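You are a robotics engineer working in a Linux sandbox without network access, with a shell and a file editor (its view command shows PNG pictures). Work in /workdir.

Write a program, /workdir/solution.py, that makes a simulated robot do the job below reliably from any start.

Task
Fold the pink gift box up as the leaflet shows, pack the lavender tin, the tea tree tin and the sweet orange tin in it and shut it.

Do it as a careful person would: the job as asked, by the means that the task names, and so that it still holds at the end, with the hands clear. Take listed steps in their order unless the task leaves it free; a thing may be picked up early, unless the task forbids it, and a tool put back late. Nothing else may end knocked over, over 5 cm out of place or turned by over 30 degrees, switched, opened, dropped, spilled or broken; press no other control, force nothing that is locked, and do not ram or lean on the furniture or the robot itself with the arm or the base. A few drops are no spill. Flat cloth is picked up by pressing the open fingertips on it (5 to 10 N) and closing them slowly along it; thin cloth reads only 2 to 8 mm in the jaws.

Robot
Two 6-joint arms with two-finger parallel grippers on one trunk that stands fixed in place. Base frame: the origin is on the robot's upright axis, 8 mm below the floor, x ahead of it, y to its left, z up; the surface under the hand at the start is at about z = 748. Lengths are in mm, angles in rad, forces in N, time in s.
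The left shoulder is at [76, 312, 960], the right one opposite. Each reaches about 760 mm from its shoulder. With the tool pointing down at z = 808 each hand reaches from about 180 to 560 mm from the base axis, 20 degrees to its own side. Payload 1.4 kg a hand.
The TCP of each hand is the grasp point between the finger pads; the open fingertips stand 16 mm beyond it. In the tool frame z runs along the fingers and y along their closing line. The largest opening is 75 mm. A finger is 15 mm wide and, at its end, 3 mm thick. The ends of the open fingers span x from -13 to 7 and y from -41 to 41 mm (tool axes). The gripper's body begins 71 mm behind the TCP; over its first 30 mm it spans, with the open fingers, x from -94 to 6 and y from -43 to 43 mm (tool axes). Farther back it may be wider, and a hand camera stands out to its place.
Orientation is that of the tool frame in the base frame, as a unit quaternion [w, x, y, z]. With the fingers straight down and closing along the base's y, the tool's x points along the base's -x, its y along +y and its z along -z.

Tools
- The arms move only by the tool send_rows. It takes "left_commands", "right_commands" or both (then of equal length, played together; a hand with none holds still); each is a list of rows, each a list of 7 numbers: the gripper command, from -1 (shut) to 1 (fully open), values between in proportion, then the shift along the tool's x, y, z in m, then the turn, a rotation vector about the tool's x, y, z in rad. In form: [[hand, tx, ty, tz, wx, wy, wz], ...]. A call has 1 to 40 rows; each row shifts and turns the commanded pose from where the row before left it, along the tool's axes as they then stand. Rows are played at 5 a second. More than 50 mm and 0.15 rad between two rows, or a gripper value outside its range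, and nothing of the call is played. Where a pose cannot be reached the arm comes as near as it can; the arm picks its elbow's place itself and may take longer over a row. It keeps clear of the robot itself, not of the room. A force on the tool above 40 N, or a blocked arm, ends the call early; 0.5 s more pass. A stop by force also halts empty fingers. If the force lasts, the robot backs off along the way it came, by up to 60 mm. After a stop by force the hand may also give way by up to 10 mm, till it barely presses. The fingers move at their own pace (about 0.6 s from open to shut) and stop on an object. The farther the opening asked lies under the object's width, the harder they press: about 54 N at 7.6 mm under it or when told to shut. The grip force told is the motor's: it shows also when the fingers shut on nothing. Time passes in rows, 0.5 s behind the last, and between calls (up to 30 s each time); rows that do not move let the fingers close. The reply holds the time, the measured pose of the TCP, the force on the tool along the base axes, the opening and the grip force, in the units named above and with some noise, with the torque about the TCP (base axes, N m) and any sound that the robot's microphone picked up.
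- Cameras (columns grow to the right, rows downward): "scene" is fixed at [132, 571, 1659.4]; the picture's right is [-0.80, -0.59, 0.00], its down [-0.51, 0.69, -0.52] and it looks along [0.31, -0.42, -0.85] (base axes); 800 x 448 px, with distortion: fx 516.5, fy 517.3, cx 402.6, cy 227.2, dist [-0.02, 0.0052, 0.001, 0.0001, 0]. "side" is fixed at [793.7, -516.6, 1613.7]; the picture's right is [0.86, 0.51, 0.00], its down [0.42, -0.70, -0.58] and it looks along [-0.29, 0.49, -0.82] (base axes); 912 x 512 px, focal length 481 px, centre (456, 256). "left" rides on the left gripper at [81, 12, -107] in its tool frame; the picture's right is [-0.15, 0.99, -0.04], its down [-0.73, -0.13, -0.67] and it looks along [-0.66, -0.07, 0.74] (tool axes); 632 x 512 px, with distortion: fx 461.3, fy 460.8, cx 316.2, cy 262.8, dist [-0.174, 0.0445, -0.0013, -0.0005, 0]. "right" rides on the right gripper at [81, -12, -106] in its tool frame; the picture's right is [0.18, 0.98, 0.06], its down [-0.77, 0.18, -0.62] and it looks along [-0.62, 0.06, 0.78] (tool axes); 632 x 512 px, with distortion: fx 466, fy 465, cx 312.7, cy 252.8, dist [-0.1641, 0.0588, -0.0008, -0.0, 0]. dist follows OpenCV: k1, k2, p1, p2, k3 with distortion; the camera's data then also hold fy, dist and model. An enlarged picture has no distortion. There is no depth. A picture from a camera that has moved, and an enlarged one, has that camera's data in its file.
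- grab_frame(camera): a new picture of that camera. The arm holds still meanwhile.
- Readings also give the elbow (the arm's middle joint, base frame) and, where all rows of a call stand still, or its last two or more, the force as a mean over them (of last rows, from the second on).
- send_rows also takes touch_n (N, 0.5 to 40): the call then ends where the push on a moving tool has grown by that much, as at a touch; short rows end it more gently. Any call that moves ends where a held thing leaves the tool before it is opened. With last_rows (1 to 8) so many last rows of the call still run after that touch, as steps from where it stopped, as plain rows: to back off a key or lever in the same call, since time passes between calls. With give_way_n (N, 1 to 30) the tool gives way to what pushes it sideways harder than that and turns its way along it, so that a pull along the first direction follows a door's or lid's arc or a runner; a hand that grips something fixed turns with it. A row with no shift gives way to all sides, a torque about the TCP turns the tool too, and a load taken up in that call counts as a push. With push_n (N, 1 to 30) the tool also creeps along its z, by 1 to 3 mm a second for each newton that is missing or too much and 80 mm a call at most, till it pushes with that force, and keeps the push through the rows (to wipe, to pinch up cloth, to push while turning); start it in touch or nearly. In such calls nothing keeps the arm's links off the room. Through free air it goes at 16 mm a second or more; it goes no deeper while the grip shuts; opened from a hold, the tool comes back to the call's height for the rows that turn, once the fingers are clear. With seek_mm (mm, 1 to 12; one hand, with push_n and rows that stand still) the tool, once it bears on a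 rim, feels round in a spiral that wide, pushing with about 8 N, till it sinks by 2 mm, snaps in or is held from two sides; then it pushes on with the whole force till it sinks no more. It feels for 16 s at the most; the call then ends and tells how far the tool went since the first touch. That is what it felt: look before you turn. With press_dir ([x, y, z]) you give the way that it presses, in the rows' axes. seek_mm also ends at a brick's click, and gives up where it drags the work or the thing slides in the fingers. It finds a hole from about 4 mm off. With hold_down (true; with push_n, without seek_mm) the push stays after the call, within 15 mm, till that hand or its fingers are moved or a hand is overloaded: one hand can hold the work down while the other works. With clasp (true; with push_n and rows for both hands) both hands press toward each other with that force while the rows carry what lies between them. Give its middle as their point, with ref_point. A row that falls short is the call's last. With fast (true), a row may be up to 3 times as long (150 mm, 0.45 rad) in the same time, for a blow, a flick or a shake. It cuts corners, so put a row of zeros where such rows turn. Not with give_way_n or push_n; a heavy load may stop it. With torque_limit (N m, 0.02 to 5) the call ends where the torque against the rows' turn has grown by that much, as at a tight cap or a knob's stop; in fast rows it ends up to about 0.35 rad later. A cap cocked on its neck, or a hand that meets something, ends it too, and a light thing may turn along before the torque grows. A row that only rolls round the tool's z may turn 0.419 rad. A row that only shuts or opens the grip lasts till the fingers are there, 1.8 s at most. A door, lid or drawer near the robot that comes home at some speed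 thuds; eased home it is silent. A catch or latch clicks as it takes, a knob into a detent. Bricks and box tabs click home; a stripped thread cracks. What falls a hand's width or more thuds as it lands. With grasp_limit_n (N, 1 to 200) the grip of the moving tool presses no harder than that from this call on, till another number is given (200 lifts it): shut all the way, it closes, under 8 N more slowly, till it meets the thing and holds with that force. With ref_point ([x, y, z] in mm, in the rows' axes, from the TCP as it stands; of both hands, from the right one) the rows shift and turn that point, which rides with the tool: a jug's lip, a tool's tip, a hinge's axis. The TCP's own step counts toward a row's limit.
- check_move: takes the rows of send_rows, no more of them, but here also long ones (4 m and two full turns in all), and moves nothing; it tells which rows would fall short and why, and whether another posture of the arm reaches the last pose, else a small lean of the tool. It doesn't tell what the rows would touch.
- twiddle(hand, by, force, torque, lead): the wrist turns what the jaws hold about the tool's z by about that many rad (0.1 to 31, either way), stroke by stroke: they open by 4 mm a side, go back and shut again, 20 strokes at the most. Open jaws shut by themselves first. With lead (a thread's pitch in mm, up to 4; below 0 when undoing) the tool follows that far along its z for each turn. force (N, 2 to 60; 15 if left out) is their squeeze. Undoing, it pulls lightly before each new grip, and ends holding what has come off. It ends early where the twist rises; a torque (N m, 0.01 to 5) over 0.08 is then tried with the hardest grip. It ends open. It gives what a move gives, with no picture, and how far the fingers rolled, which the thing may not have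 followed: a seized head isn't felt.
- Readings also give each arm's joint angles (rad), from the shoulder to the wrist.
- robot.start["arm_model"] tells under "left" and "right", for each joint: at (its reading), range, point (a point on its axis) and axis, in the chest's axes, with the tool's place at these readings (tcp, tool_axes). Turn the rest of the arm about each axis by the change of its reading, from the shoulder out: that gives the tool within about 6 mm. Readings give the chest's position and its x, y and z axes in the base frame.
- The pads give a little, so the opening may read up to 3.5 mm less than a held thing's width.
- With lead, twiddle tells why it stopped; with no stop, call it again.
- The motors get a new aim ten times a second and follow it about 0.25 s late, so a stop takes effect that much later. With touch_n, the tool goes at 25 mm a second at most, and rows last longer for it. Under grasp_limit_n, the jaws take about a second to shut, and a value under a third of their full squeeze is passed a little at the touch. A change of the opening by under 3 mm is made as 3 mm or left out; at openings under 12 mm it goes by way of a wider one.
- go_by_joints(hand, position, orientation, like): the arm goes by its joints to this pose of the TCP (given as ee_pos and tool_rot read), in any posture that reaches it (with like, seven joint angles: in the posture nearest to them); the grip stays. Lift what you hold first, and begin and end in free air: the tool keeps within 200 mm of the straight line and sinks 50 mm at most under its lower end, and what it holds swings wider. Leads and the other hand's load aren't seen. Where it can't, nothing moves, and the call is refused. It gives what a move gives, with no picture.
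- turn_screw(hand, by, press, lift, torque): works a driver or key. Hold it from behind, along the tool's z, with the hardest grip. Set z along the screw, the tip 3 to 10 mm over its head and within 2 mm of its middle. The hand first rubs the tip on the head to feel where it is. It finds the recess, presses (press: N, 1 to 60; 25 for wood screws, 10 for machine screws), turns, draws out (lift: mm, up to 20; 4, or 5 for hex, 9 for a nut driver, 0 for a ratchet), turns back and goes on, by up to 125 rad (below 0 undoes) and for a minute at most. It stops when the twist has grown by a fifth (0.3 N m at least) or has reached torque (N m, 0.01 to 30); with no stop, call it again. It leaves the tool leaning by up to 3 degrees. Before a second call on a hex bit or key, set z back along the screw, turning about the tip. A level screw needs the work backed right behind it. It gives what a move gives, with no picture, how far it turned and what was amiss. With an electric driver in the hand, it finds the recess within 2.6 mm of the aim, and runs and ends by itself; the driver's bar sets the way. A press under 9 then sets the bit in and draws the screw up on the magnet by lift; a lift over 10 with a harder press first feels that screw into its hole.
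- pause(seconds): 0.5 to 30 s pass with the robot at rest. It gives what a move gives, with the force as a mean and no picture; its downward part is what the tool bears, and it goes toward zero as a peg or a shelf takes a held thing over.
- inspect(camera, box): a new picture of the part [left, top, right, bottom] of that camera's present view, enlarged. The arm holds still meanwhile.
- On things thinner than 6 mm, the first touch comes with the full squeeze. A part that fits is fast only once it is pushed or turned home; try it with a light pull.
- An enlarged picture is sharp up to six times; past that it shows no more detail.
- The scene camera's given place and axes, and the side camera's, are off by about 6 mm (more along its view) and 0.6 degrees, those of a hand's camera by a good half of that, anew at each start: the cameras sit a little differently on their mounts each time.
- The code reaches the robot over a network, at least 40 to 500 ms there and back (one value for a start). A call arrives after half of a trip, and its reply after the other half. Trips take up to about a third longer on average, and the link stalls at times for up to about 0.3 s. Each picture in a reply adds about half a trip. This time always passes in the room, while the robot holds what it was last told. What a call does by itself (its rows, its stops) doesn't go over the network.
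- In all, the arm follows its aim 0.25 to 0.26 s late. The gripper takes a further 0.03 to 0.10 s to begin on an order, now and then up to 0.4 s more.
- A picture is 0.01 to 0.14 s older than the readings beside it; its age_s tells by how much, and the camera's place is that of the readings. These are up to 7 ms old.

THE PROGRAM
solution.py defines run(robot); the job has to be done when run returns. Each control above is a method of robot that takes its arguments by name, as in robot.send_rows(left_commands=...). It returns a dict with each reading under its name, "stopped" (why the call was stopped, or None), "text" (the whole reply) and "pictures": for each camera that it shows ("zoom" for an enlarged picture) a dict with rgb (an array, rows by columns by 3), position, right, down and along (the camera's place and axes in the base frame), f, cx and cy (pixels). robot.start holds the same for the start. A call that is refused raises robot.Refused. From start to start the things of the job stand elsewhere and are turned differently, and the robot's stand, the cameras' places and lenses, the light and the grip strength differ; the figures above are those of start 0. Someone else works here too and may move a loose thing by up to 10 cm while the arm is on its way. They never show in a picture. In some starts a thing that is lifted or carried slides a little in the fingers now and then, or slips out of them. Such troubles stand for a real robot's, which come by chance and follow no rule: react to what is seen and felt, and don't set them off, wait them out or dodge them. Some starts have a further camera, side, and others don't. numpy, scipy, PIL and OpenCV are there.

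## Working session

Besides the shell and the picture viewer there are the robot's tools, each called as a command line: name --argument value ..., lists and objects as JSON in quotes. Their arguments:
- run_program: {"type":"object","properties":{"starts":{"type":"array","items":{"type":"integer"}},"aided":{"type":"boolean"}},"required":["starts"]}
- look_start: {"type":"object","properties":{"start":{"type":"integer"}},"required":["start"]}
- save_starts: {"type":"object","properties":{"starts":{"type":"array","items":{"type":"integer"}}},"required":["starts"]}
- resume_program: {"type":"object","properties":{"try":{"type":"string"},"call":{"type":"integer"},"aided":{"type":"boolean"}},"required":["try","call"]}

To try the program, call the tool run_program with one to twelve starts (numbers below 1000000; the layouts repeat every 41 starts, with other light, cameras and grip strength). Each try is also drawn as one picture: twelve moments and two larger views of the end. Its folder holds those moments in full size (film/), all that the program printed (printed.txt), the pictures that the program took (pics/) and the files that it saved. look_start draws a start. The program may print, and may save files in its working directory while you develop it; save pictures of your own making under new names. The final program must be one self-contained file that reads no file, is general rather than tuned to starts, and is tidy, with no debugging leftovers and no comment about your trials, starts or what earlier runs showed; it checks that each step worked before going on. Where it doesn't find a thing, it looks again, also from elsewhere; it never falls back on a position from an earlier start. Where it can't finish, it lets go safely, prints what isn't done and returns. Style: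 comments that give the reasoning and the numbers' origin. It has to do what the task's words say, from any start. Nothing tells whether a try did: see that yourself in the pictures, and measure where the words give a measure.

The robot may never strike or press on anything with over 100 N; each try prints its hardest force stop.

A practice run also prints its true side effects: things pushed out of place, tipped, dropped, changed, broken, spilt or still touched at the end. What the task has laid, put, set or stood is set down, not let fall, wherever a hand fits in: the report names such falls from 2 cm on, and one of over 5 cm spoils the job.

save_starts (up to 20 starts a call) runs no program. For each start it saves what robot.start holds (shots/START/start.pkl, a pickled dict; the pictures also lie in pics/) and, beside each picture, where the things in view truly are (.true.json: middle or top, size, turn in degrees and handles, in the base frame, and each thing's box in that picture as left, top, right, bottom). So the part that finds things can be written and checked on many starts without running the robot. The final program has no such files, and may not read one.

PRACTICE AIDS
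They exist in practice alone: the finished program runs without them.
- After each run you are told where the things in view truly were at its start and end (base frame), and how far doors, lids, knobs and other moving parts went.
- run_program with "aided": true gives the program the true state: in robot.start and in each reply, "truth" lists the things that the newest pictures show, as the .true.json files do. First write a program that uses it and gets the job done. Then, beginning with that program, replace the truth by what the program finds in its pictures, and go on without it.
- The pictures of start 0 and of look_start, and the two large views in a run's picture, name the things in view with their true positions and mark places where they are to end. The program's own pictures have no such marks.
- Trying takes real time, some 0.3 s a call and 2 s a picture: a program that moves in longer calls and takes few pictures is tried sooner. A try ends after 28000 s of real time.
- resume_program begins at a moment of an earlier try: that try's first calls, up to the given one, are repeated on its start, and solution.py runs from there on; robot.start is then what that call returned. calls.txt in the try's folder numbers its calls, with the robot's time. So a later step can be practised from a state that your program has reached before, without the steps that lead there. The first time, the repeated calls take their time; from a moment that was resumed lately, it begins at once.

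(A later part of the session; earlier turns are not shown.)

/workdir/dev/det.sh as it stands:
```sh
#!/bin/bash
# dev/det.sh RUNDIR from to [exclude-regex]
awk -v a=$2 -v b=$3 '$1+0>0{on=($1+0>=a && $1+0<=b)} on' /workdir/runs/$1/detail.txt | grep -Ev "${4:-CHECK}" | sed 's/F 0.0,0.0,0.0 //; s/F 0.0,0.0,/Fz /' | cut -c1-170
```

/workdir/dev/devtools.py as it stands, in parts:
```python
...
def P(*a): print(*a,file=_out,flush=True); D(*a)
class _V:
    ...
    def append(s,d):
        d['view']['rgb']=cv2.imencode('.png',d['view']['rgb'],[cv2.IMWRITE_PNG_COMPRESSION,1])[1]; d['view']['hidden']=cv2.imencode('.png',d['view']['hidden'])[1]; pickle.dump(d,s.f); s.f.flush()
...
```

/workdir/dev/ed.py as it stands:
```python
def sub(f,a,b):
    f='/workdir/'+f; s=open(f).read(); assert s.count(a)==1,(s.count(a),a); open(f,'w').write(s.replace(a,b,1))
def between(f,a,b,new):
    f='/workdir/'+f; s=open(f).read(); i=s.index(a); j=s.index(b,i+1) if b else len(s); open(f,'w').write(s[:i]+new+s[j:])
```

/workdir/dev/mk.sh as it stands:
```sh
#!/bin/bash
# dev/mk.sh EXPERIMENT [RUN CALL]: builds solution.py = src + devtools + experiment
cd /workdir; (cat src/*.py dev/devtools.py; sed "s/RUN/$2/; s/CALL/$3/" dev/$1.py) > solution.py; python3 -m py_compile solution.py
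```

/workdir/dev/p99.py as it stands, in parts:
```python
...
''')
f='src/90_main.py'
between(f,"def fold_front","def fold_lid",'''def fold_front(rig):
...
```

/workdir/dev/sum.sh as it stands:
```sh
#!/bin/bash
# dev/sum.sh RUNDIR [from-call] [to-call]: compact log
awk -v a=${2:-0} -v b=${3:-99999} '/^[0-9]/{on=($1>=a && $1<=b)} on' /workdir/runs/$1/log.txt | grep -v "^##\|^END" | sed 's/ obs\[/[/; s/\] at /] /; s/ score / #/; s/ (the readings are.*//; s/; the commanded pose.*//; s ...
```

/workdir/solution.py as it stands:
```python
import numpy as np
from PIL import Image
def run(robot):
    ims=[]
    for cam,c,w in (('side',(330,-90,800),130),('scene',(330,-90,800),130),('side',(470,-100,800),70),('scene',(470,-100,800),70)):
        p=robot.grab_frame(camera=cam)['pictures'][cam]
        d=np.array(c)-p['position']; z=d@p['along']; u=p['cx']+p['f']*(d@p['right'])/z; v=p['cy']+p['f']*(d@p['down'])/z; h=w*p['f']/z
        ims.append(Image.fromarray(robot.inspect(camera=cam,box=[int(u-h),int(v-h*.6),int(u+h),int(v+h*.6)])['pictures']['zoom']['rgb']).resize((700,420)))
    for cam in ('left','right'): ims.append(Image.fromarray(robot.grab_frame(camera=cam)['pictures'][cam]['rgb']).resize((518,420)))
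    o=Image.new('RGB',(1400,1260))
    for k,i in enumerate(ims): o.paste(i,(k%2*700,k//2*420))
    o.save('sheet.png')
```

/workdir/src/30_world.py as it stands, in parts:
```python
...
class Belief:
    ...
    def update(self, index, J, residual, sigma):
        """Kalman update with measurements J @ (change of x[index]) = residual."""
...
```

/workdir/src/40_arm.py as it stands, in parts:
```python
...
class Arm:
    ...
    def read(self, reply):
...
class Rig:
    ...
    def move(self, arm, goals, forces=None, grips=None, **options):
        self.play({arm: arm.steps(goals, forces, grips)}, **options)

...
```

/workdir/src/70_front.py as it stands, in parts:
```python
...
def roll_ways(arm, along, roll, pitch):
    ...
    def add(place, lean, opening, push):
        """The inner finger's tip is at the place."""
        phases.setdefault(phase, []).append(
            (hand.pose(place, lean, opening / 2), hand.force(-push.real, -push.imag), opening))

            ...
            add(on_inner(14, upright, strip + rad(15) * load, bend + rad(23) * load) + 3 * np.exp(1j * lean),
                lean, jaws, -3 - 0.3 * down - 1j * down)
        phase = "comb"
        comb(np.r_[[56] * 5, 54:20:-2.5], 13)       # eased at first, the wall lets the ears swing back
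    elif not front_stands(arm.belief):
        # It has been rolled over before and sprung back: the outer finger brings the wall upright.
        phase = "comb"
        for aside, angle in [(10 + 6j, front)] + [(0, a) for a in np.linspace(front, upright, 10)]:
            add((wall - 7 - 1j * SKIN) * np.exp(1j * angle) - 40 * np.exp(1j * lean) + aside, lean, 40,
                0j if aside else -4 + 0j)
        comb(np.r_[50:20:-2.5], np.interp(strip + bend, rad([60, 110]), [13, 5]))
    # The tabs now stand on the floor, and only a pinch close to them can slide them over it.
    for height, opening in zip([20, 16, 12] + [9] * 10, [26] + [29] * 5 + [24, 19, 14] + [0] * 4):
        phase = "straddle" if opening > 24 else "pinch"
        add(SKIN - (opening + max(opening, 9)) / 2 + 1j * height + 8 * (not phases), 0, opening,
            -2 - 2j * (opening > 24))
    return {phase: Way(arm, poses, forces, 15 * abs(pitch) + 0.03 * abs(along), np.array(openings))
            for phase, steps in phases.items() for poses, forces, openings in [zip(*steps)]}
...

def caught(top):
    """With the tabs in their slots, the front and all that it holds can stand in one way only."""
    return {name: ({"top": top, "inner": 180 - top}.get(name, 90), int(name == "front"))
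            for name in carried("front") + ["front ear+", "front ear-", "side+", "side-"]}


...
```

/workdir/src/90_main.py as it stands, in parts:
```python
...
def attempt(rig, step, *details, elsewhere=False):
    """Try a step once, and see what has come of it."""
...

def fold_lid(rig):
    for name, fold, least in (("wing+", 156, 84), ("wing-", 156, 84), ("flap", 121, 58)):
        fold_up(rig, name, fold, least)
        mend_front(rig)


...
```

```bash
cd /workdir/dev && python3 - <<'E'
from ed import *
sub('src/90_main.py','''def fold_lid(rig):
    for name, fold, least in (("wing+", 156, 84), ("wing-", 156, 84), ("flap", 121, 58)):''','''def fold_lid(rig):
    """A wing that leans out by 5 degrees would land on the side wall's top and stop the lid."""
    for name, fold, least in (("wing+", 159, 88), ("wing-", 159, 88), ("flap", 121, 58)):''')
E
cd ..; dev/sum.sh 105_start852 500 1200 | cut -c1-260; n=$(grep ROLL_FRONT runs/105_start852/log.txt | head -1 | cut -d' ' -f1); dev/det.sh 105_start852 $((n+40)) $((n+190)) | head -70
```

```text
521 FOLD_EAR be- #27 [11] 369,-79,185 be-=87
573 RAISE_PANEL inner 50 0 #16 [9] 369,-93,185 top=-1/7^22 inner=24/17^37 fe-=81
605 ROLL_FRONT #17  !! 665 row 3 (left hand): the held thing left the tool [9] 369,-96,185 front=51^91 top=50/54^98 inner=67/65^111 fe-=81/88
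721 ROLL_FRONT #20 TROUBLE the fingers do not get down over the front wall [ 'roll_front', 'roll'] [11] 371,-95,185
787 ROLL_FRONT #20 TROUBLE the fingers do not get down over the front wall [ 'roll_front', 'roll'] [18] 371,-95,185 fe+=94/88 fe-=78/87
858 CARRY 395,-120,178 () #24 [4] 395,-117,178
875 ROLL_FRONT #14 TROUBLE the fingers do not get down over the front wall [ 'roll_front', 'roll'] [18] 394,-117,178 fe-=82/87
948 CARRY 395,-150,186 () #24 [4] 394,-148,186 inner=70/64
967 ROLL_FRONT #13 TROUBLE the fingers do not get down over the front wall [ 'roll_front', 'roll'] [22] 394,-148,186 fe+=85/87
1044 CARRY 405,-120,174 () #24 [4] 405,-119,174
1065 ROLL_FRONT #13 [9] 404,-118,175 front=89 top=77 inner=103^111 fe+=90 fe-=90
1137 PRESS_FRONT #22  !! 1146 heard: click, click [11] 404,-118,174 top=90 inner=90
1168 RAISE_PANEL w+ 156 0 #13 [9] 408,-118,175 w+=34^68
1198 RAISE_PANEL w+ 156 0 #17 [9] 408,-118,175 w+=92^158
645 follow l -20,-78,62 err -0.4,4.5,1.6 F -0.0,2.9,-0.7 |1| open 25.8 0.1 front=82 top=9 fe+=89 fe-=89
647 follow l -20,-68,61 err 0.1,3.3,0.8 F 0.0,3.6,-1.7 |4| open 25.8 0.1 front=90 top=10 inner=19 fe+=90 fe-=90
649 follow l -20,-63,59 err -0.5,4.8,0.3 F -0.0,5.4,-8.0 |8| open 26.0 0.2 top=18 inner=28
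651 follow l -21,-55,49 err -0.7,9.3,-6.2 F 0.0,7.2,-14 |10| open 26.0 0.8 front=91 top=48 inner=36 fe-=92
653 follow l -21,-52,39 err -1.3,12,-17 F -0.0,8.4,-18 |8| open 26.2 0.7 top=86 inner=31 s-=89 fe-=94
655 follow l -21,-52,38 err -1.2,11,-17 F 0.0,7.2,-14 |7| open 26.2 1.8 inner=30
657 follow l -20,-53,48 err 0.2,13,-10 F -0.0,5.7,-9.0 |4| open 26.0 0.1 front=88 top=68 inner=24 fe-=90
659 follow l -20,-51,48 err -0.5,0.9,-1.7 F -0.0,2.6,-3.0 |6| open 26.0 1.1 front=90 top=61 inner=22
661 follow l -20,-54,33 err -0.6,-2.6,-9.8 F 0.0,0.5,-11 |8| open 26.4 2.4 front=88 top=97 inner=35 s-=90
663 follow l -20,-52,27 err -0.5,-0.2,-8.2 F -0.0,0.2,-13 |9| open 21.8 3.3 top=98 inner=50
   !! 665 stopped in row 3 (left hand): the held thing left the tool; the commanded pose is now the measured one
667 follow l -20,-52,21 err -0.6,0.8,-6.8 F 0.0,0.7,-10 |7| open 20.4 3.1 box=[374, -97, 735],185,t0 front=89 inner=60
669 follow l -20,-52,18 err 0.1,1.1,-3.6 F 0.0,2.1,-5.0 |8| open 21.0 6.3 top=97 inner=61
671 follow l -21,-48,14 err -1.0,0.7,5.3 F -0.0,2.0,-2.0 |5| open 27.8 2.7 front=90 inner=54
673 follow l -21,-48,14 err -1.0,0.7,5.3 F -0.0,2.0,-2.0 |5| open 27.8 2.9 
675 roll l -21,-48,13 err -0.8,0.6,4.4 F -0.0,2.0,-2.8 |6| open 27.6 2.0 
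677 roll l -21,-48,13 err -0.9,0.9,3.6 F -0.0,2.0,-3.5 |5| open 27.6 1.9 inner=55
679 follow l -20,-56,13 err 0.2,3.1,4.2 F -0.0,2.0,0.0 |4| open 8.6 36.7 box=[374, -98, 735],185,t0 top=69 inner=111
681 follow l -20,-55,13 err 0.2,3.2,4.4 F -0.0,2.0,0.0 |1| open 8.6 36.8 
683 roll_front l -20,-55,13 err 0.2,3.2,4.4 F -0.0,2.0,0.0 |2| open 8.6 36.9 
685 roll_front l -20,-55,13 err 0.2,3.2,4.4 F -0.0,2.0,0.0 |0| open 8.6 36.8 
687 roll_front l -23,-56,15 err -3.2,-0.4,1.1 F -0.0,-2.4,-12 |14| open 8.6 36.6 
689 roll_front l -22,-56,15 err -2.6,-0.2,1.4 F -0.0,-3.6,-18 |19| open 8.6 36.5 
691 roll_front l -21,-57,14 err -1.1,-1.5,1.3 F 0.0,-4.4,-22 |20| open 8.6 35.9 
693 roll_front l -21,-56,13 err -1.1,-0.6,2.0 F 0.0,-5.0,-25 |26| open 8.6 36.4 
695 roll_front l -20,-57,11 err -0.1,-1.3,0.1 F 0.0,-5.4,-27 |28| open 8.6 36.2 top=70 inner=110
697 roll_front l -19,-57,8.9 err 0.5,-1.8,-0.6 F -0.0,-5.8,-29 |31| open 8.6 36.4 
699 roll_front l -21,-56,12 err -1.5,1.3,3.3 |6| open 8.6 36.9 top=71 inner=109
701 roll_front l -16,-74,2.5 err 3.3,-1.9,-6.4 |4| top=70
705 swing_to l 22,-490,251 err 0.5,-0.2,4.4 |2| inner=108
707 let_go r -3.1,21,3.6 err -0.5,1.2,-0.3 |5| 
709 rise r -2.0,25,104 err 0.5,5.3,-9.5 |2| front=52 top=54 inner=65 fe+=88 fe-=88
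evidence [-49, 50, -116, -660]
  720 1045s obs[9] at 369,-96,185 e(-4,2,-3,0) front=51^91 top=50/54^98 inner=67/65^111 fe-=81/88
721 ROLL_FRONT score 20
726 glance r -0.1,0.0,0.0
728 sink r -5.1,22,15 err 1.4,1.8,-1.8 |2| 
730 land r -4.7,22,4.2 err 1.7,1.0,-0.9 Fz -2.5 |4| fe+=87
732 land r -5.2,22,4.0 err 1.2,1.2,-1.1 Fz -5.0 |6| 
734 hold r -2.8,22,3.4 err 2.4,-0.2,-0.7 Fz -20 |25| 
737 glance l 0.4,-0.3,0.0
739 sink l -54,-81,47 err 0.5,-0.1,1.0 |1| open 40.0 0.2 
741 follow l -55,-55,56 err 0.0,10,12 F -0.0,4.0,0.0 |6| open 40.0 0.4 front=78 fe+=89 fe-=89
743 follow l -55,-46,57 err -0.0,8.9,8.8 F -0.0,4.0,0.0 |8| open 40.0 0.5 front=90 fe+=90 fe-=90
745 follow l -54,-48,54 err 0.8,3.4,9.6 F 0.0,2.2,-4.2 |11| open 26.0 0.1 
747 follow l -56,-50,52 err -1.2,1.4,16 F 0.0,2.1,-4.9 |13| open 23.2 0.1 
749 follow l -56,-51,48 err -0.8,1.6,20 F 0.0,2.2,-4.2 |13| open 20.2 0.5 
751 follow l -55,-50,46 err -0.6,2.2,24 F -0.0,2.8,-2.2 |14| open 20.4 1.7 
753 follow l -56,-49,46 err -1.2,0.0,37 F -0.0,2.0,-2.0 |14| open 29.6 1.6 front=86 fe+=89 fe-=89
755 follow l -56,-49,46 err -1.2,0.0,37 F -0.0,2.0,-2.0 |15| open 29.6 1.1 
757 roll l -56,-49,46 err -1.2,0.0,37 F -0.0,2.0,-4.5 |18| open 29.6 1.1 
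759 roll l -56,-54,44 err -0.8,-5.7,35 F -0.0,2.0,-7.0 |19| open 29.8 2.5 front=78
761 roll l -56,-57,44 err -0.8,-8.5,35 F -0.0,2.0,-9.5 |22| open 29.8 2.7 front=75 top=57
763 roll l -56,-57,44 err -1.0,-8.3,35 F -0.0,2.0,-12 |25| open 29.8 2.3 
765 roll l -56,-57,44 err -1.0,-8.3,35 F -0.0,2.0,-14 |28| open 29.8 2.4 
TROUBLE the fingers do not get down over the front wall ['attempt', 'perform', 'perform', 'spy', 'roll_front', 'roll']
767 lift_off l -56,-59,45 err -0.2,-1.8,0.9 |9| open 29.8 2.8 
769 lift_off l -56,-64,42 err -0.1,-6.6,-1.8 |6| front=74 top=53 inner=69 s+=91 fe+=92
771 rise l -37,-82,108 err -1.1,-2.2,-5.5 |6| front=52 inner=65 fe+=88 fe-=87
773 lift_off r -4.4,21,4.0 err -1.9,-0.4,0.5 |4| box=[374, -97, 735],185,t0
evidence [-38, 67, 69, 81]
  786 1121s obs[11] at 371,-95,185 e(-3,2,-3,0)
787 ROLL_FRONT score 20
790 glance r -0.1,0.0,0.1
792 sink r -1.3,19,15 err 2.4,0.4,-3.8 |2| 
794 land r -2.4,18,6.1 err 1.3,-0.4,-1.1 Fz -2.5 |5| 
```

```bash
cd /workdir && cat > dev/eases.py <<'E'
import sys,glob,re
for d in sorted(sum((glob.glob(f'/workdir/runs/{p}_start*') for p in sys.argv[1:]),[])):
    try: L=open(d+'/detail.txt').read().split('\n')
    except: continue
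    st={}; out=None; prev=''
    for l in L:
        if 'obs[' not in l: st.update(re.findall(r' (front|top|inner)=(-?\d+)',l))
        m=re.match(r'\d+ (\w+) \w (\S+) err \S+ (?:F (\S+))?.*open (\S+) (\S+)',l)
        if m and m[1]=='roll_front':
            if out is None: out=[prev]
            out.append(f"{float(m[5]):.0f}/{st['top']}")
        elif m: prev=f'{m[2]} o{m[4]} {float(m[5]):.0f} >'
        if out and 'click' in l: out.append('CLICK')
        if out and 'obs[' in l: print(d[14:].replace('_start',' '),*out,'=>',st['front'],st['top']); out=None
E
python3 dev/eases.py 098 099 100 105
```

```text
098 10 28,-49,16 o27.3 2 > 2/97 2/97 17/70 17/70 18/76 CLICK 18/80 18/81 => 90 80
098 17 44,-46,47 o29.1 0 > 0/6 0/6 0/5 0/4 0/3 0/2 1/2 3/2 3/2 3/2 3/2 3/2 0/2 => 81 6
098 17 79,-79,2.8 o28.9 0 > 0/6 1/6 1/6 1/6 1/6 2/6 1/6 0/6 => 81 6
098 19 -15,-47,28 o29.4 4 > 2/98 3/98 15/69 16/71 16/73 15/74 16/75 16/75 15/75 15/75 => 90 78
098 2 -22,-46,48 o28.6 0 > 4/96 2/98 19/69 19/70 19/72 20/73 19/74 19/74 19/74 19/74 => 90 75
098 3 -43,-57,6.9 o8.7 39 > 18/73 18/73 18/78 CLICK 23/81 23/81 => 90 81
098 4 -20,-48,18 o27.9 2 > 3/97 2/98 3/98 19/71 18/71 19/72 20/78 CLICK 20/80 20/81 => 90 81
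098 41 53,-48,36 o29.7 1 > 2/98 3/98 15/70 14/72 CLICK 15/80 15/80 => 90 80
098 42 54,-58,12 o8.6 45 > 18/71 17/71 18/79 CLICK 19/80 18/80 => 90 80
098 48 -13,-49,15 o29.4 2 > 3/97 2/97 14/70 14/72 13/73 14/74 13/74 14/75 13/75 14/75 => 90 78
098 53 18,-47,46 o29.2 0 > 0/73 0/73 0/73 0/73 0/74 0/57 0/68 0/56 0/63 0/74 0/73 0/73 0/73 => 52 45
098 53 -52,-51,16 o29.4 1 > 1/27 1/27 1/27 1/28 1/28 1/4 8/12 10/13 12/14 13/14 16/16 16/16 8/12 => 52 18
098 53 -56,-56,13 o8.4 59 > 15/70 15/73 16/79 CLICK 22/81 21/81 => 90 80
098 6 20,-48,29 o29.5 2 > 2/98 2/98 20/72 20/73 19/74 20/78 CLICK 20/81 20/81 => 90 81
098 9 23,-28,34 o29.4 1 > 2/50 3/50 4/49 5/49 6/48 0/34 0/35 0/38 0/38 0/39 0/39 0/39 1/34 => 79 29
098 9 -12,-30,34 o29.4 0 > 0/44 0/44 0/45 0/46 0/46 0/35 2/35 3/39 3/39 4/41 4/42 4/43 0/39 => 78 29
098 9 -14,-28,29 o29.7 0 > 3/50 4/49 4/49 4/49 4/49 14/47 13/47 3/38 3/40 4/42 4/43 4/43 0/38 => 79 29
098 9 29,-33,36 o28.9 0 > 0/44 0/44 0/44 0/44 0/45 0/34 0/34 0/34 0/34 0/34 0/34 0/35 1/33 => 81 29
098 9 -10,-34,36 o28.9 0 > 0/40 0/40 0/41 0/42 0/43 0/32 0/33 0/34 0/35 0/35 0/35 0/36 0/34 => 81 29
098 9 -11,-32,34 o28.6 0 > 0/43 0/43 0/43 0/44 0/45 1/31 0/31 1/31 0/32 1/32 0/32 0/33 0/33 => 81 29
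098 9 -11,-31,34 o28.9 0 > 0/41 0/41 0/42 0/42 0/43 0/33 0/33 0/33 0/34 0/34 0/34 0/34 0/34 => 81 29
098 9 -12,-31,34 o28.6 0 > 0/41 0/41 0/41 0/42 0/43 1/34 2/35 3/35 2/36 4/39 4/39 4/40 0/32 => 81 29
098 9 57,-31,31 o29.4 0 > 0/42 0/42 0/42 0/43 0/44 1/34 1/34 3/35 3/36 4/38 3/40 4/41 0/36 => 81 29
098 9 56,-31,31 o28.9 0 > 0/43 0/43 0/43 0/43 0/44 2/33 2/36 3/37 3/38 4/39 4/40 4/42 0/36 => 81 29
098 9 57,-31,30 o28.9 0 > 0/43 0/43 0/43 0/44 0/44 2/33 2/33 3/34 3/35 3/37 4/38 5/39 0/36 => 84 30
098 9 56,-31,33 o29.2 0 > 0/38 0/38 0/39 0/40 0/41 1/34 1/34 1/34 0/34 0/34 0/35 0/35 1/35 => 97 29
098 9 55,-31,34 o28.9 0 > 0/38 0/39 0/39 0/40 0/42 1/36 2/36 2/36 3/38 3/40 4/41 5/42 0/39 => 95 29
098 9 -9.6,-32,35 o28.9 0 > 0/39 0/40 0/41 0/42 0/44 2/33 1/33 1/33 1/33 1/33 1/34 1/34 2/34 => 94 29
099 10 -12,-52,9.5 o8.7 39 > 17/70 17/71 18/76 CLICK 17/80 18/80 => 90 80
099 14 26,-57,5.5 o8.4 47 > 20/71 19/71 22/76 22/80 22/80 22/81 23/81 22/81 => 90 81
099 14 61,-57,4.5 o8.4 57 > 23/91 23/91 22/91 22/91 23/91 23/91 23/91 22/91 => 89 90
099 14 63,-57,4.9 o8.4 57 > 23/92 22/92 23/92 23/92 22/92 23/92 23/92 23/92 => 89 90
099 17 57,-54,9.2 o8.5 51 > 14/68 14/68 16/74 17/80 16/80 17/80 16/80 16/80 => 90 80
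099 17 -53,-55,7.6 o8.6 57 > 20/91 20/91 20/91 20/91 20/91 20/91 20/91 19/91 => 89 90
099 17 -52,-55,7.7 o8.6 57 > 15/91 16/91 17/91 16/91 19/91 17/91 16/91 16/91 => 89 90
099 18 19,-57,3.6 o8.4 57 > 15/71 14/72 CLICK 21/80 21/80 => 90 80
099 2 22,-55,6.2 o8.5 38 > 38/70 38/70 38/70 38/70 38/70 38/71 38/71 38/71 => 90 70
099 2 32,-55,4.7 o8.5 37 > 37/69 37/69 37/69 37/69 38/69 37/70 37/70 38/70 => 53 54
099 2 27,-56,8.1 o8.5 40 > 40/69 40/69 40/69 40/69 40/69 40/69 40/69 39/69 => 90 70
099 49 55,-57,13 o8.3 56 > 20/71 20/71 20/72 CLICK 20/81 20/81 => 90 81
099 5 54,-56,13 o8.8 32 > 32/70 32/70 32/70 32/71 32/72 32/74 33/76 33/77 => 90 78
099 52 -13,-56,9.6 o8.7 42 > 19/70 17/71 18/72 20/78 CLICK 20/80 20/80 => 90 80
099 53 18,-46,47 o28.8 0 > 0/78 0/82 0/66 0/77 0/76 0/77 0/77 0/75 => 52 46
099 53 18,-61,22 o2.1 59 > 3/9 5/17 8/19 11/20 11/21 14/22 15/22 7/17 => 52 23
099 53 17,-55,9.5 o8.4 59 > 15/70 15/73 CLICK 16/80 16/80 => 90 80
099 54 21,-56,14 o8.5 57 > 15/70 15/74 15/79 CLICK 21/80 21/80 => 90 80
099 9 63,-56,9.5 o8.4 56 > 19/70 19/70 20/71 20/73 CLICK 20/80 20/80 => 90 80
100 14 32,-58,4.0 o8.4 57 > 31/71 30/71 30/71 30/71 30/72 31/75 31/77 31/80 CLICK 30/80 => 90 80
100 17 65,-54,10 o8.4 55 > 25/70 26/71 26/71 26/72 25/74 25/76 26/77 25/78 => 90 78
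100 18 54,-53,12 o8.4 56 > 24/72 24/72 24/73 24/74 CLICK 25/80 24/80 => 90 80
100 2 43,-57,4.5 o8.5 54 > 23/68 24/69 24/69 24/71 24/73 24/74 24/75 24/75 => 90 77
100 41 28,-57,9.1 o8.5 46 > 19/70 18/70 19/72 20/78 CLICK 21/81 19/81 => 90 80
100 44 -14,-56,7.6 o8.6 52 > 18/71 18/71 18/74 CLICK 18/80 18/80 => 90 80
100 45 55,-56,12 o8.4 54 > 24/70 24/71 24/72 24/74 24/80 CLICK 24/80 24/80 => 90 80
100 47 33,-58,11 o8.4 57 > 30/71 30/71 30/71 31/71 30/71 30/72 31/74 31/76 31/77 => 90 78
100 53 17,-56,14 o8.4 50 > 25/70 25/70 25/71 25/72 26/77 CLICK 26/80 26/80 => 90 80
100 56 68,-58,10 o8.6 35 > 34/70 34/70 34/70 35/70 34/70 34/71 35/72 35/74 35/75 => 90 77
100 60 19,-56,13 o8.5 47 > 25/70 24/70 25/70 25/71 25/76 CLICK 25/80 25/80 => 90 80
100 7 -12,-58,6.7 o8.4 51 > 18/69 18/70 18/74 CLICK 19/81 18/81 => 90 80
105 833 20,-56,6.1 o8.3 57 > 25/70 25/71 25/72 26/74 25/76 26/80 CLICK 26/80 26/81 => 90 80
105 836 -44,-55,8.6 o8.7 26 > 27/70 27/71 27/72 27/74 27/77 27/79 CLICK 28/80 => 90 80
105 852 -20,-55,13 o8.6 37 > 37/69 37/69 37/69 36/69 36/69 36/69 36/70 36/70 37/71 => 52 54
105 852 63,-57,8.6 o8.4 41 > 27/69 27/69 27/69 26/70 27/71 27/73 27/76 27/77 => 90 77
```

```bash
cd /workdir && for r in 098_start3 099_start2 100_start2; do echo $r; grep -n -B3 -A2 "arm.opening - [0-9]" runs/$r/solution.py | head -14; done; n=$(grep ROLL_FRONT runs/099_start2/log.txt | head -1 | cut -d' ' -f1); dev/det.sh 099_start2 $((n+60)) $((n+100)) | grep -B4 -A3 -m1 roll_front
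```

```text
098_start3
2370-    tip, axes = arm.pose()
2371-    arm.goal, arm.bearing = arm.q + arm.slack(), 0.0
2372-    rig.move(arm, [arm.goal] * 3, np.outer([0.6, 0.25, 0], arm.force))
2373:    if arm.squeeze > 20 and abs(arm.opening - 2 * TIN_RADIUS) < 5:
2374-        rig.move(arm, arm.line([(np.r_[tip[:2], rig.belief.table() + 5], axes)], 6))
2375-        arm.goal = arm.q + arm.slack()
099_start2
2426-    tip, axes = arm.pose()
2427-    arm.goal, arm.bearing = arm.q + arm.slack(), 0.0
2428-    rig.move(arm, [arm.goal] * 3, np.outer([0.6, 0.25, 0], arm.force))
2429:    if arm.squeeze > 20 and abs(arm.opening - 2 * TIN_RADIUS) < 5:
2430-        rig.move(arm, arm.line([(np.r_[tip[:2], rig.belief.table() + 5], axes)], 6))
2431-        arm.goal = arm.q + arm.slack()
100_start2
1866-        raise Failed("the fingers have not got both layers of the front wall")
1867-    for _ in range(2):
1868-        if arm.squeeze > 28:                        # eased to about 19 N, the pads can slide
1869:            rig.move(arm, [arm.goal] * 2, None, arm.opening - 2.3)
1870-    (tip, axes), outward = arm.pose(), -belief.box_pose()[1] @ Y
1871-    for force, depth in ((12, 0), (18, 0), (22, 1), (25, 2), (27, 3), (29, 4)):
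--
2444-    tip, axes = arm.pose()
2445-    arm.goal, arm.bearing = arm.q + arm.slack(), 0.0
2446-    rig.move(arm, [arm.goal] * 3, np.outer([0.6, 0.25, 0], arm.force))
2447:    if arm.squeeze > 20 and abs(arm.opening - 2 * TIN_RADIUS) < 5:
2448-        rig.move(arm, arm.line([(np.r_[tip[:2], rig.belief.table() + 5], axes)], 6))
2449-        arm.goal = arm.q + arm.slack()
691 roll l 20,-47,10 err -6.3,1.0,4.5 F 0.0,2.0,-6.1 |7| open 27.5 3.3 
693 roll l 20,-47,7.7 err -5.9,1.3,2.2 F 0.0,2.0,-6.8 |8| open 27.9 3.9 inner=59
695 follow l 22,-55,6.2 err -3.6,3.5,0.6 F 0.0,2.0,0.0 |5| open 8.5 37.8 top=70 inner=110
697 follow l 22,-55,6.2 err -3.6,3.5,0.6 F 0.0,2.0,0.0 |5| open 8.5 38.3 
699 roll_front l 22,-55,6.2 err -3.6,3.5,0.6 F 0.0,2.0,0.0 |5| open 8.5 37.6 
701 roll_front l 18,-56,9.4 err -3.9,-1.5,3.2 F 0.0,-2.4,-12 |15| open 8.5 37.9 
703 roll_front l 19,-57,9.1 err -3.1,-2.3,2.9 F 0.0,-3.6,-18 |20| open 8.5 38.2 
705 roll_front l 19,-58,8.0 err -3.5,-3.0,2.8 F -0.0,-4.4,-22 |26| open 8.5 37.8 
```

```bash
cd /workdir && for r in 098_start3 099_start2; do echo $r; grep -n -B8 "for force, depth in" runs/$r/solution.py | head -14 | cut -c1-150; done; grep -n "grasp_limit_n" src/*.py | cut -c1-140
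```

```text
098_start3
1808-        high = arm.pose()[0][2] - way.tips[-1, 2]
1809-        if high > 4:
1810-            shove(rig, arm, [arm.goal] * 2, arm.force - min(0.15 * high, 2.5) * Z)
1811-    follow(rig, way[-PINCH:])
1812-    # Pinched flat, the wall has its tabs over their slots, and the inner pad's friction drags them in.
1813-    # A pull outward gives that pad the greater share.
1814-    rig.move(arm, [arm.goal] * 2, None, 6.9)      # eases the squeeze to about 19 N, which lets the pads slide
1815-    (tip, axes), outward = arm.pose(), -belief.box_pose()[1] @ Y
1816:    for force, depth in ((12, 0), (18, 0), (22, 1), (25, 2), (27, 3), (29, 4)):
099_start2
1851-    belief.doubt(["front ear+", "front ear-", "side+", "side-"], 3)
1852-    belief.outcomes = [caught(77), SPRUNG, RAISED, {"inner": (30, 15)}]
1853-    rig.clicked &= front_stands(belief)
1854-    roll(rig, ways)
1855-    # Pinched flat, the wall has its tabs over their slots, and the inner pad's friction drags them in.
1856-    # A pull outward gives that pad the greater share.
1857-    rig.move(arm, [arm.goal] * 2, None, 6.9)      # eases the squeeze to about 19 N, which lets the pads slide
1858-    (tip, axes), outward = arm.pose(), -belief.box_pose()[1] @ Y
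1859:    for force, depth in ((12, 0), (18, 0), (22, 1), (25, 2), (27, 3), (29, 4)):
src/50_plan.py:167:        rig.move(arm, [arm.goal], None, 0.0, grasp_limit_n=force)
src/60_fold.py:95:    rig.move(arm, arm.line(poses[:1] * 4), hand.force(inward, PRESS), grasp_limit_n=13)
src/70_front.py:87:                follow(rig, way[first:first + 4].shifted(higher * Z), grasp_limit_n=200)
```

```bash
cd /workdir && cat > solution.py <<'E'
def run(robot):
    f=open('t.txt','w')
    def ask(*mm,**kw):
        r=robot.send_rows(left_commands=[[2*m/75-1]+[0]*6 for m in mm],**kw)
        T={t['name'][14:]:round(t['now']) for t in r.get('truth',[]) if t['name'][14:] in('wall top','inner wall')}
        print(mm,kw,r['left_opening'],r['left_grasp_force'],round(r['time_s'],1),T,file=f,flush=True)
    ask(6.9,6.9); ask(0); ask(6.9,6.9); ask(0); ask(6.9)
    for i in range(3):
        ask(14,14); ask(4,4,0,0,0); ask(6.9,6.9); ask(0); ask(6.9,6.9); ask(7.8,7.8)
    for i in range(3):
        ask(13); ask(0); ask(6.9,6.9)
    for i in range(3):
        ask(13); ask(0,grasp_limit_n=18); ask(0)
E
sed -n 679,686p runs/105_start852/calls.txt
```

```text
679 1003.5 s send_rows
680 1003.6 s check_move
681 1004.7 s send_rows
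682 1004.8 s check_move
683 1005.8 s send_rows
684 1005.9 s check_move
685 1006.8 s send_rows
686 1006.9 s check_move
```

resume_program --try "105_start852" --call 681 --aided true

```text
start 852: the program ran to its end; ended at 1089 s after 41 calls; force stops 0; side effects: gift box is still touched; gift box front is still touched; gift box inner is still touched; picture: runs/110_start852/film.png
truly, at the start (base frame, mm): pink gift box middle [489.0, -137.0, 735.0], turned -173.0 degrees; lavender tin middle [535.0, 169.0, 747.0], turned -45.0 degrees; pink gift box inside top [489.0, -138.0, 736.0], turned -173.0 degrees; tea tree tin middle [370.0, 260.0, 747.0], turned 139.0 degrees; sweet orange tin middle [443.0, 233.0, 747.0], turned -138.0 degrees; pink gift box right side middle [369.0, -151.0, 735.0], turned to 0.0 degrees (shut 90.0, open 0.0); pink gift box right back ear middle [379.0, -235.0, 735.0], turned to 0.0 degrees (shut 90.0, open 0.0); pink gift box right front ear middle [359.0, -64.0, 735.0], turned to -0.0 degrees (shut 90.0, open 0.0); pink gift box back wall middle [499.0, -222.0, 735.0], turned to -0.0 degrees (shut 90.0, open 0.0); pink gift box front wall middle [479.0, -51.0, 735.0], turned to -0.0 degrees (shut 90.0, open 0.0); pink gift box right lid wing middle [400.0, -317.0, 735.0], turned to 0.0 degrees (shut 90.0, open 0.0); pink gift box wall top middle [476.0, -24.0, 735.0], turned to -0.0 degrees (shut 90.0, open 0.0); pink gift box inner wall middle [472.0, 3.0, 735.0], turned to -0.0 degrees (shut 90.0, open 0.0); pink gift box lid middle [508.0, -302.0, 735.0], turned to -0.0 degrees (shut 90.0, open 0.0); tin tray middle [458.0, 230.0, 739.0], turned 66.0 degrees; pink gift box left side middle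 [609.0, -123.0, 735.0], turned to 0.0 degrees (shut 90.0, open 0.0)
truly, at the end (base frame, mm): pink gift box middle [374.0, -98.0, 735.0], turned -175.0 degrees; lavender tin middle [535.0, 169.0, 747.0], turned -45.0 degrees; pink gift box inside top [374.0, -100.0, 736.0], turned -175.0 degrees; tea tree tin middle [370.0, 260.0, 747.0], turned 139.0 degrees; sweet orange tin middle [443.0, 233.0, 747.0], turned -138.0 degrees; pink gift box inner wall middle [369.0, -43.0, 761.0], turned to 109.8 degrees (shut 90.0, open 0.0); pink gift box front wall middle [369.0, -37.0, 759.0], turned to 90.0 degrees (shut 90.0, open 0.0); pink gift box wall top middle [369.0, -40.0, 784.0], turned to 70.2 degrees (shut 90.0, open 0.0); pink gift box left front ear middle [436.0, -34.0, 759.0], turned to 89.6 degrees (shut 90.0, open 0.0); pink gift box back wall middle [381.0, -184.0, 735.0], turned to 0.0 degrees (shut 90.0, open 0.0); pink gift box right back ear middle [310.0, -163.0, 759.0], turned to 88.0 degrees (shut 90.0, open 0.0); pink gift box left back ear middle [448.0, -152.0, 759.0], turned to 86.1 degrees (shut 90.0, open 0.0); pink gift box left side middle [470.0, -90.0, 759.0], turned to 90.1 degrees (shut 90.0, open 0.0); pink gift box right front ear middle [302.0, -46.0, 759.0], turned to 89.6 degrees (shut 90.0, open 0.0); pink gift box right side middle [278.0, -106.0, 759.0], turned to 90.1 degrees (shut 90.0, open 0.0); pink gift box lid middle [388.0, -264.0, 735.0], turned to -0.0 degrees (shut 90.0, open 0.0)
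truly, parts that move: pink gift box right side turns from 90 (shut) to 0 (open) degrees: 0 at the start, 0 to 160.8 on the way, 90.1 at the end; pink gift box right back ear turns from 90 (shut) to 0 (open) degrees: 0 at the start, -71.7 to 157.4 on the way, 88 at the end; pink gift box right front ear turns from 90 (shut) to 0 (open) degrees: -0 at the start, -71.4 to 136.4 on the way, 89.6 at the end; pink gift box back wall turns from 90 (shut) to 0 (open) degrees: -0 at the start, -3.6 to 0.4 on the way, 0 at the end; pink gift box front wall turns from 90 (shut) to 0 (open) degrees: -0 at the start, -2.6 to 90.6 on the way, 90 at the end; pink gift box right lid wing turns from 90 (shut) to 0 (open) degrees: 0 at the start, 0 to 0 on the way, 0 at the end; pink gift box wall top turns from 90 (shut) to 0 (open) degrees: -0 at the start, -0.1 to 97.8 on the way, 70.2 at the end; pink gift box inner wall turns from 90 (shut) to 0 (open) degrees: -0 at the start, -0 to 111.2 on the way, 109.8 at the end
```

```bash
cd /workdir && cat runs/110_start852/t.txt
```

```text
(6.9, 6.9) {} 8.6 36.3 1005.7 {'inner wall': 111, 'wall top': 69}
(0,) {} 8.6 36.5 1006.5 {'inner wall': 111, 'wall top': 69}
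(6.9, 6.9) {} 8.6 37.3 1007.5 {'inner wall': 111, 'wall top': 69}
(0,) {} 8.6 36.9 1008.3 {'inner wall': 111, 'wall top': 69}
(6.9,) {} 8.6 36.8 1009.0 {'inner wall': 111, 'wall top': 69}
(14, 14) {} 14.0 2.8 1010.2 {'inner wall': 102, 'wall top': 71}
(4, 4, 0, 0, 0) {} 8.8 24.0 1021.4 {'inner wall': 110, 'wall top': 70}
(6.9, 6.9) {} 8.8 23.6 1022.4 {'inner wall': 110, 'wall top': 70}
(0,) {} 8.8 23.3 1028.0 {'inner wall': 110, 'wall top': 70}
(6.9, 6.9) {} 8.8 23.6 1029.0 {'inner wall': 110, 'wall top': 70}
(7.8, 7.8) {} 8.8 24.1 1030.0 {'inner wall': 110, 'wall top': 70}
(14, 14) {} 14.0 0.6 1031.2 {'inner wall': 109, 'wall top': 70}
(4, 4, 0, 0, 0) {} 8.8 25.5 1042.3 {'inner wall': 110, 'wall top': 71}
(6.9, 6.9) {} 8.8 25.9 1043.3 {'inner wall': 110, 'wall top': 71}
(0,) {} 8.8 25.9 1049.0 {'inner wall': 109, 'wall top': 71}
(6.9, 6.9) {} 8.8 25.7 1049.9 {'inner wall': 109, 'wall top': 71}
(7.8, 7.8) {} 8.8 26.3 1050.9 {'inner wall': 109, 'wall top': 71}
(14, 14) {} 13.8 0.3 1051.9 {'inner wall': 108, 'wall top': 70}
(4, 4, 0, 0, 0) {} 8.8 26.0 1063.1 {'inner wall': 110, 'wall top': 70}
(6.9, 6.9) {} 8.8 25.5 1064.1 {'inner wall': 110, 'wall top': 70}
(0,) {} 8.8 26.0 1069.7 {'inner wall': 110, 'wall top': 70}
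(6.9, 6.9) {} 8.8 26.2 1070.6 {'inner wall': 110, 'wall top': 70}
(7.8, 7.8) {} 8.8 25.7 1071.6 {'inner wall': 110, 'wall top': 70}
(13,) {} 12.8 0.2 1072.6 {'inner wall': 109, 'wall top': 70}
(0,) {} 8.4 50.7 1073.6 {'inner wall': 110, 'wall top': 71}
(6.9, 6.9) {} 8.8 17.5 1074.6 {'inner wall': 110, 'wall top': 71}
(13,) {} 12.8 0.1 1075.9 {'inner wall': 109, 'wall top': 70}
(0,) {} 8.4 51.0 1076.8 {'inner wall': 110, 'wall top': 71}
(6.9, 6.9) {} 8.8 17.5 1077.8 {'inner wall': 110, 'wall top': 71}
(13,) {} 13.2 0.8 1078.8 {'inner wall': 109, 'wall top': 70}
(0,) {} 8.4 50.7 1079.8 {'inner wall': 110, 'wall top': 71}
(6.9, 6.9) {} 8.8 17.8 1080.8 {'inner wall': 110, 'wall top': 71}
(13,) {} 13.2 0.9 1081.8 {'inner wall': 108, 'wall top': 70}
(0,) {'grasp_limit_n': 18} 8.6 33.7 1082.8 {'inner wall': 110, 'wall top': 70}
(0,) {} 8.6 33.6 1083.5 {'inner wall': 110, 'wall top': 70}
(13,) {} 12.6 0.2 1084.5 {'inner wall': 108, 'wall top': 70}
(0,) {'grasp_limit_n': 18} 8.8 21.7 1085.5 {'inner wall': 110, 'wall top': 70}
(0,) {} 8.8 21.2 1086.3 {'inner wall': 110, 'wall top': 70}
(13,) {} 13.0 0.1 1087.1 {'inner wall': 109, 'wall top': 70}
(0,) {'grasp_limit_n': 18} 8.8 21.2 1088.0 {'inner wall': 110, 'wall top': 70}
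(0,) {} 8.8 20.8 1088.8 {'inner wall': 110, 'wall top': 70}
```

```bash
cd /workdir/dev && python3 - <<'E'
from ed import *
sub('src/70_front.py','''    for _ in range(2):
        if arm.squeeze > 28:                        # eased to about 19 N, the pads can slide
            rig.move(arm, [arm.goal] * 2, None, arm.opening - 2.3)
''','''    ease(rig, arm)
''')
sub('src/70_front.py','''def caught(top):''','''def ease(rig, arm):
    """Ease a full pinch to about 18 N, so that the pads can slide."""
    for bite in ([], [13, 0], [13, 0]):     # jaws that have stalled early only obey after a fresh bite
        if arm.squeeze > 24:
            for opening in bite:
                rig.move(arm, [arm.goal], None, opening)
            rig.move(arm, [arm.goal] * 2, None, arm.opening - 1.5)


def caught(top):''')
sub('src/70_front.py','''            add((wall - 7 - 1j * SKIN) * np.exp(1j * angle) - 40 * np.exp(1j * lean) + aside, lean, 40,
''','''            add((wall - 14 - 1j * SKIN) * np.exp(1j * angle) - 52 * np.exp(1j * lean) + aside, lean, 52,
''')
E
cd ..; cat runs/105_start852/cps.txt | tr '\n' ' '; cat > dev/e50.py <<'E'
RESUME='/workdir/runs/RUN/cp_CALL.pkl'; FIRST=3; LAST=4
E
dev/mk.sh e50 105_start852 721
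```

```text
67 67 139 139 171 171 224 224 265 265 297 297 329 329 400 400 467 467 521 521 573 573 605 605 721 721 787 787 858 858 948 948 1044 1044 1137 1137 1168 1168 1198 1198 1230 1230 1269 1269 1299 1299 1329 1329 1359 1359 1407 1407 1454 1454 1510 1510 1546 1546 1613 1613 1659 1659 
```

resume_program --try "105_start852" --call 721 --aided true

```text
start 852: the program ran to its end; ended at 1201 s after 113 calls; force stops 0; side effects: none; picture: runs/111_start852/film.png
truly, at the start (base frame, mm): pink gift box middle [489.0, -137.0, 735.0], turned -173.0 degrees; lavender tin middle [535.0, 169.0, 747.0], turned -45.0 degrees; pink gift box inside top [489.0, -138.0, 736.0], turned -173.0 degrees; tea tree tin middle [370.0, 260.0, 747.0], turned 139.0 degrees; sweet orange tin middle [443.0, 233.0, 747.0], turned -138.0 degrees; pink gift box right side middle [369.0, -151.0, 735.0], turned to 0.0 degrees (shut 90.0, open 0.0); pink gift box right back ear middle [379.0, -235.0, 735.0], turned to 0.0 degrees (shut 90.0, open 0.0); pink gift box right front ear middle [359.0, -64.0, 735.0], turned to -0.0 degrees (shut 90.0, open 0.0); pink gift box back wall middle [499.0, -222.0, 735.0], turned to -0.0 degrees (shut 90.0, open 0.0); pink gift box front wall middle [479.0, -51.0, 735.0], turned to -0.0 degrees (shut 90.0, open 0.0); pink gift box right lid wing middle [400.0, -317.0, 735.0], turned to 0.0 degrees (shut 90.0, open 0.0); pink gift box wall top middle [476.0, -24.0, 735.0], turned to -0.0 degrees (shut 90.0, open 0.0); pink gift box inner wall middle [472.0, 3.0, 735.0], turned to -0.0 degrees (shut 90.0, open 0.0); pink gift box lid middle [508.0, -302.0, 735.0], turned to -0.0 degrees (shut 90.0, open 0.0); tin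 tray middle [458.0, 230.0, 739.0], turned 66.0 degrees; pink gift box left side middle [609.0, -123.0, 735.0], turned to 0.0 degrees (shut 90.0, open 0.0)
truly, at the end (base frame, mm): pink gift box middle [374.0, -98.0, 735.0], turned -175.0 degrees; lavender tin middle [535.0, 169.0, 747.0], turned -45.0 degrees; pink gift box inside top [374.0, -99.0, 736.0], turned -175.0 degrees; tea tree tin middle [370.0, 260.0, 747.0], turned 139.0 degrees; sweet orange tin middle [443.0, 233.0, 747.0], turned -138.0 degrees; pink gift box lid flap middle [395.0, -339.0, 735.0], turned to 0.0 degrees (shut 90.0, open 0.0); pink gift box right lid wing middle [280.0, -276.0, 735.0], turned to 0.0 degrees (shut 90.0, open 0.0); pink gift box lid middle [388.0, -263.0, 735.0], turned to -0.0 degrees (shut 90.0, open 0.0); pink gift box right back ear middle [310.0, -163.0, 759.0], turned to 88.0 degrees (shut 90.0, open 0.0); pink gift box back wall middle [381.0, -183.0, 735.0], turned to -0.0 degrees (shut 90.0, open 0.0); tin tray middle [458.0, 230.0, 739.0], turned 66.0 degrees; pink gift box left lid wing middle [498.0, -257.0, 735.0], turned to 0.1 degrees (shut 90.0, open 0.0); pink gift box left back ear middle [449.0, -151.0, 759.0], turned to 86.1 degrees (shut 90.0, open 0.0); pink gift box right side middle [278.0, -106.0, 759.0], turned to 90.0 degrees (shut 90.0, open 0.0); pink gift box wall top middle [369.0, -39.0, 783.0], turned to 89.2 degrees (shut 90.0, open 0.0); pink gift box left side middle [470.0, -89.0, 759.0], turned to 90.1 degrees (shut 90.0, open 0.0)
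truly, parts that move: pink gift box right side turns from 90 (shut) to 0 (open) degrees: 0 at the start, 0 to 90.1 on the way, 90 at the end; pink gift box right back ear turns from 90 (shut) to 0 (open) degrees: 0 at the start, 0 to 88 on the way, 88 at the end; pink gift box right front ear turns from 90 (shut) to 0 (open) degrees: -0 at the start, -0 to 89.6 on the way, 89.6 at the end; pink gift box back wall turns from 90 (shut) to 0 (open) degrees: -0 at the start, -0 to -0 on the way, -0 at the end; pink gift box front wall turns from 90 (shut) to 0 (open) degrees: -0 at the start, -0 to 90 on the way, 89.4 at the end; pink gift box right lid wing turns from 90 (shut) to 0 (open) degrees: 0 at the start, 0 to 0 on the way, 0 at the end; pink gift box wall top turns from 90 (shut) to 0 (open) degrees: -0 at the start, -0 to 89.2 on the way, 89.2 at the end; pink gift box inner wall turns from 90 (shut) to 0 (open) degrees: -0 at the start, -0 to 111.3 on the way, 90 at the end
```

```bash
cd /workdir && dev/det.sh 111_start852 739 900 | head -50
```

```text
740 sink l 20,-71,45 err -0.1,0.1,1.3 |3| open 52.0 0.0 
742 follow l 17,-50,46 err -2.6,6.4,5.6 F 0.0,4.0,0.0 |3| open 52.2 1.1 front=75 fe+=89 fe-=89
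744 follow l 17,-43,47 err -2.7,4.4,2.8 F 0.0,4.0,0.0 |6| open 52.2 0.4 front=86
746 follow l 19,-55,38 err -1.0,-3.4,-5.9 F -0.0,2.2,-4.2 |2| open 26.4 0.6 front=80 top=60 inner=67
748 follow l 18,-53,30 err -2.4,-1.7,-5.8 F -0.0,2.1,-4.9 |3| open 24.0 0.9 front=86 top=62 inner=82
750 follow l 18,-54,26 err -2.1,-1.3,-2.4 F -0.0,2.2,-4.2 |7| open 19.6 1.9 front=88 top=69 inner=87 fe+=90 fe-=90
752 follow l 18,-53,24 err -2.0,-0.4,1.8 F 0.0,2.8,-2.2 |7| open 19.8 2.2 front=90 top=71
754 follow l 18,-50,7.7 err -2.2,-1.1,-1.4 F 0.0,2.0,-2.0 |6| open 28.0 3.0 front=88 top=72 inner=84
756 follow l 18,-50,7.7 err -2.2,-1.1,-1.4 F 0.0,2.0,-2.0 |6| open 28.0 3.1 
758 follow l 19,-57,8.7 err -1.1,1.2,-0.3 F 0.0,2.0,0.0 |4| open 8.6 29.8 front=90 top=69 inner=111
760 follow l 19,-57,8.7 err -1.1,1.2,-0.3 F 0.0,2.0,0.0 |3| open 8.6 30.2 
762 ease l 19,-57,8.7 err -1.1,1.2,-0.3 F 0.0,2.0,0.0 |3| open 8.6 30.5 
764 ease l 19,-56,8.5 err -1.6,2.9,-0.5 F 0.0,2.0,0.0 |1| open 13.0 2.8 top=70 inner=105
766 ease l 19,-57,8.7 err -1.3,1.3,-0.3 F 0.0,2.0,0.0 |1| open 8.4 51.4 top=69 inner=111
768 ease l 19,-57,8.7 err -1.3,1.3,-0.3 F 0.0,2.0,0.0 |3| open 8.8 16.9 
770 roll_front l 17,-57,9.1 err -2.2,0.2,0.5 F 0.0,-2.4,-12 |13| open 8.8 17.3 top=70 inner=110
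772 roll_front l 17,-57,8.9 err -1.7,0.3,0.2 F -0.0,-3.6,-18 |17| open 9.0 18.4 top=72 inner=108
774 roll_front l 18,-58,8.0 err -0.5,-0.8,0.3 F 0.0,-4.4,-22 |22| open 9.0 17.7 top=75 inner=105
   !! 776 heard: click, click
776 roll_front l 19,-58,6.6 err 0.1,-0.9,-0.1 F 0.0,-5.0,-25 |26| open 8.8 24.1 top=81 inner=100
778 roll_front l 16,-58,6.7 err -2.9,-0.2,0.1 |4| open 8.8 24.0 
780 roll_front l 17,-74,3.1 err -1.6,-0.7,-3.5 |6| top=80 inner=99
786 let_go r -1.5,21,6.3 err 0.4,-0.4,0.4 |2| 
evidence [122, -287, -443, -264]
  797 1132s obs[9] at 370,-95,185 e(-4,2,-3,0) front=89 top=77/80 inner=103/99^111 fe+=90 fe-=90
798 PRESS_FRONT score 22
805 glance l 0.4,0.4,0.1
807 sink l -51,-54,65 err -1.3,2.5,2.2 |1| 
809 land l -50,-56,50 err 0.4,0.1,-0.7 Fz -2.5 |7| 
811 land l -49,-55,50 err 0.9,0.9,-0.6 Fz -5.0 |9| 
813 hold l -50,-54,50 err -1.1,1.0,0.0 Fz -14 |18| front=89 top=88 inner=91
815 press_front l -49,-55,50 err 0.2,0.5,-0.6 Fz -24 |27| top=89 inner=90
817 let_go l -50,-55,50 err -0.8,-0.0,-0.7 |3| 
evidence [135, -192]
  830 1190s obs[11] at 371,-95,185 e(-3,3,-3,0) top=90 inner=90
## 830 1190s fold_front done (176s real)
UNDONE []
END 834 at 371,-95,185 e(-3,3,-3,0) front=89 top=90 inner=90 s+=90 s-=90 fe+=90 fe-=90 be+=88 be-=86
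```

```bash
cd /workdir && cat > dev/e51.py <<'E'
_ce=check_ears; _done=set()
def check_ears(rig,names):
    _ce(rig,names); k=int(abs(START['left_ee_pos'][0])*10+abs(START['right_ee_pos'][1])*10)
    if len(names) not in _done:
        _done.add(len(names)); P(rig.robot.n,'FORCED'); attempt(rig,fold_ear,names[k%2])
E
dev/mk.sh e51
```

```text
(no output)
```

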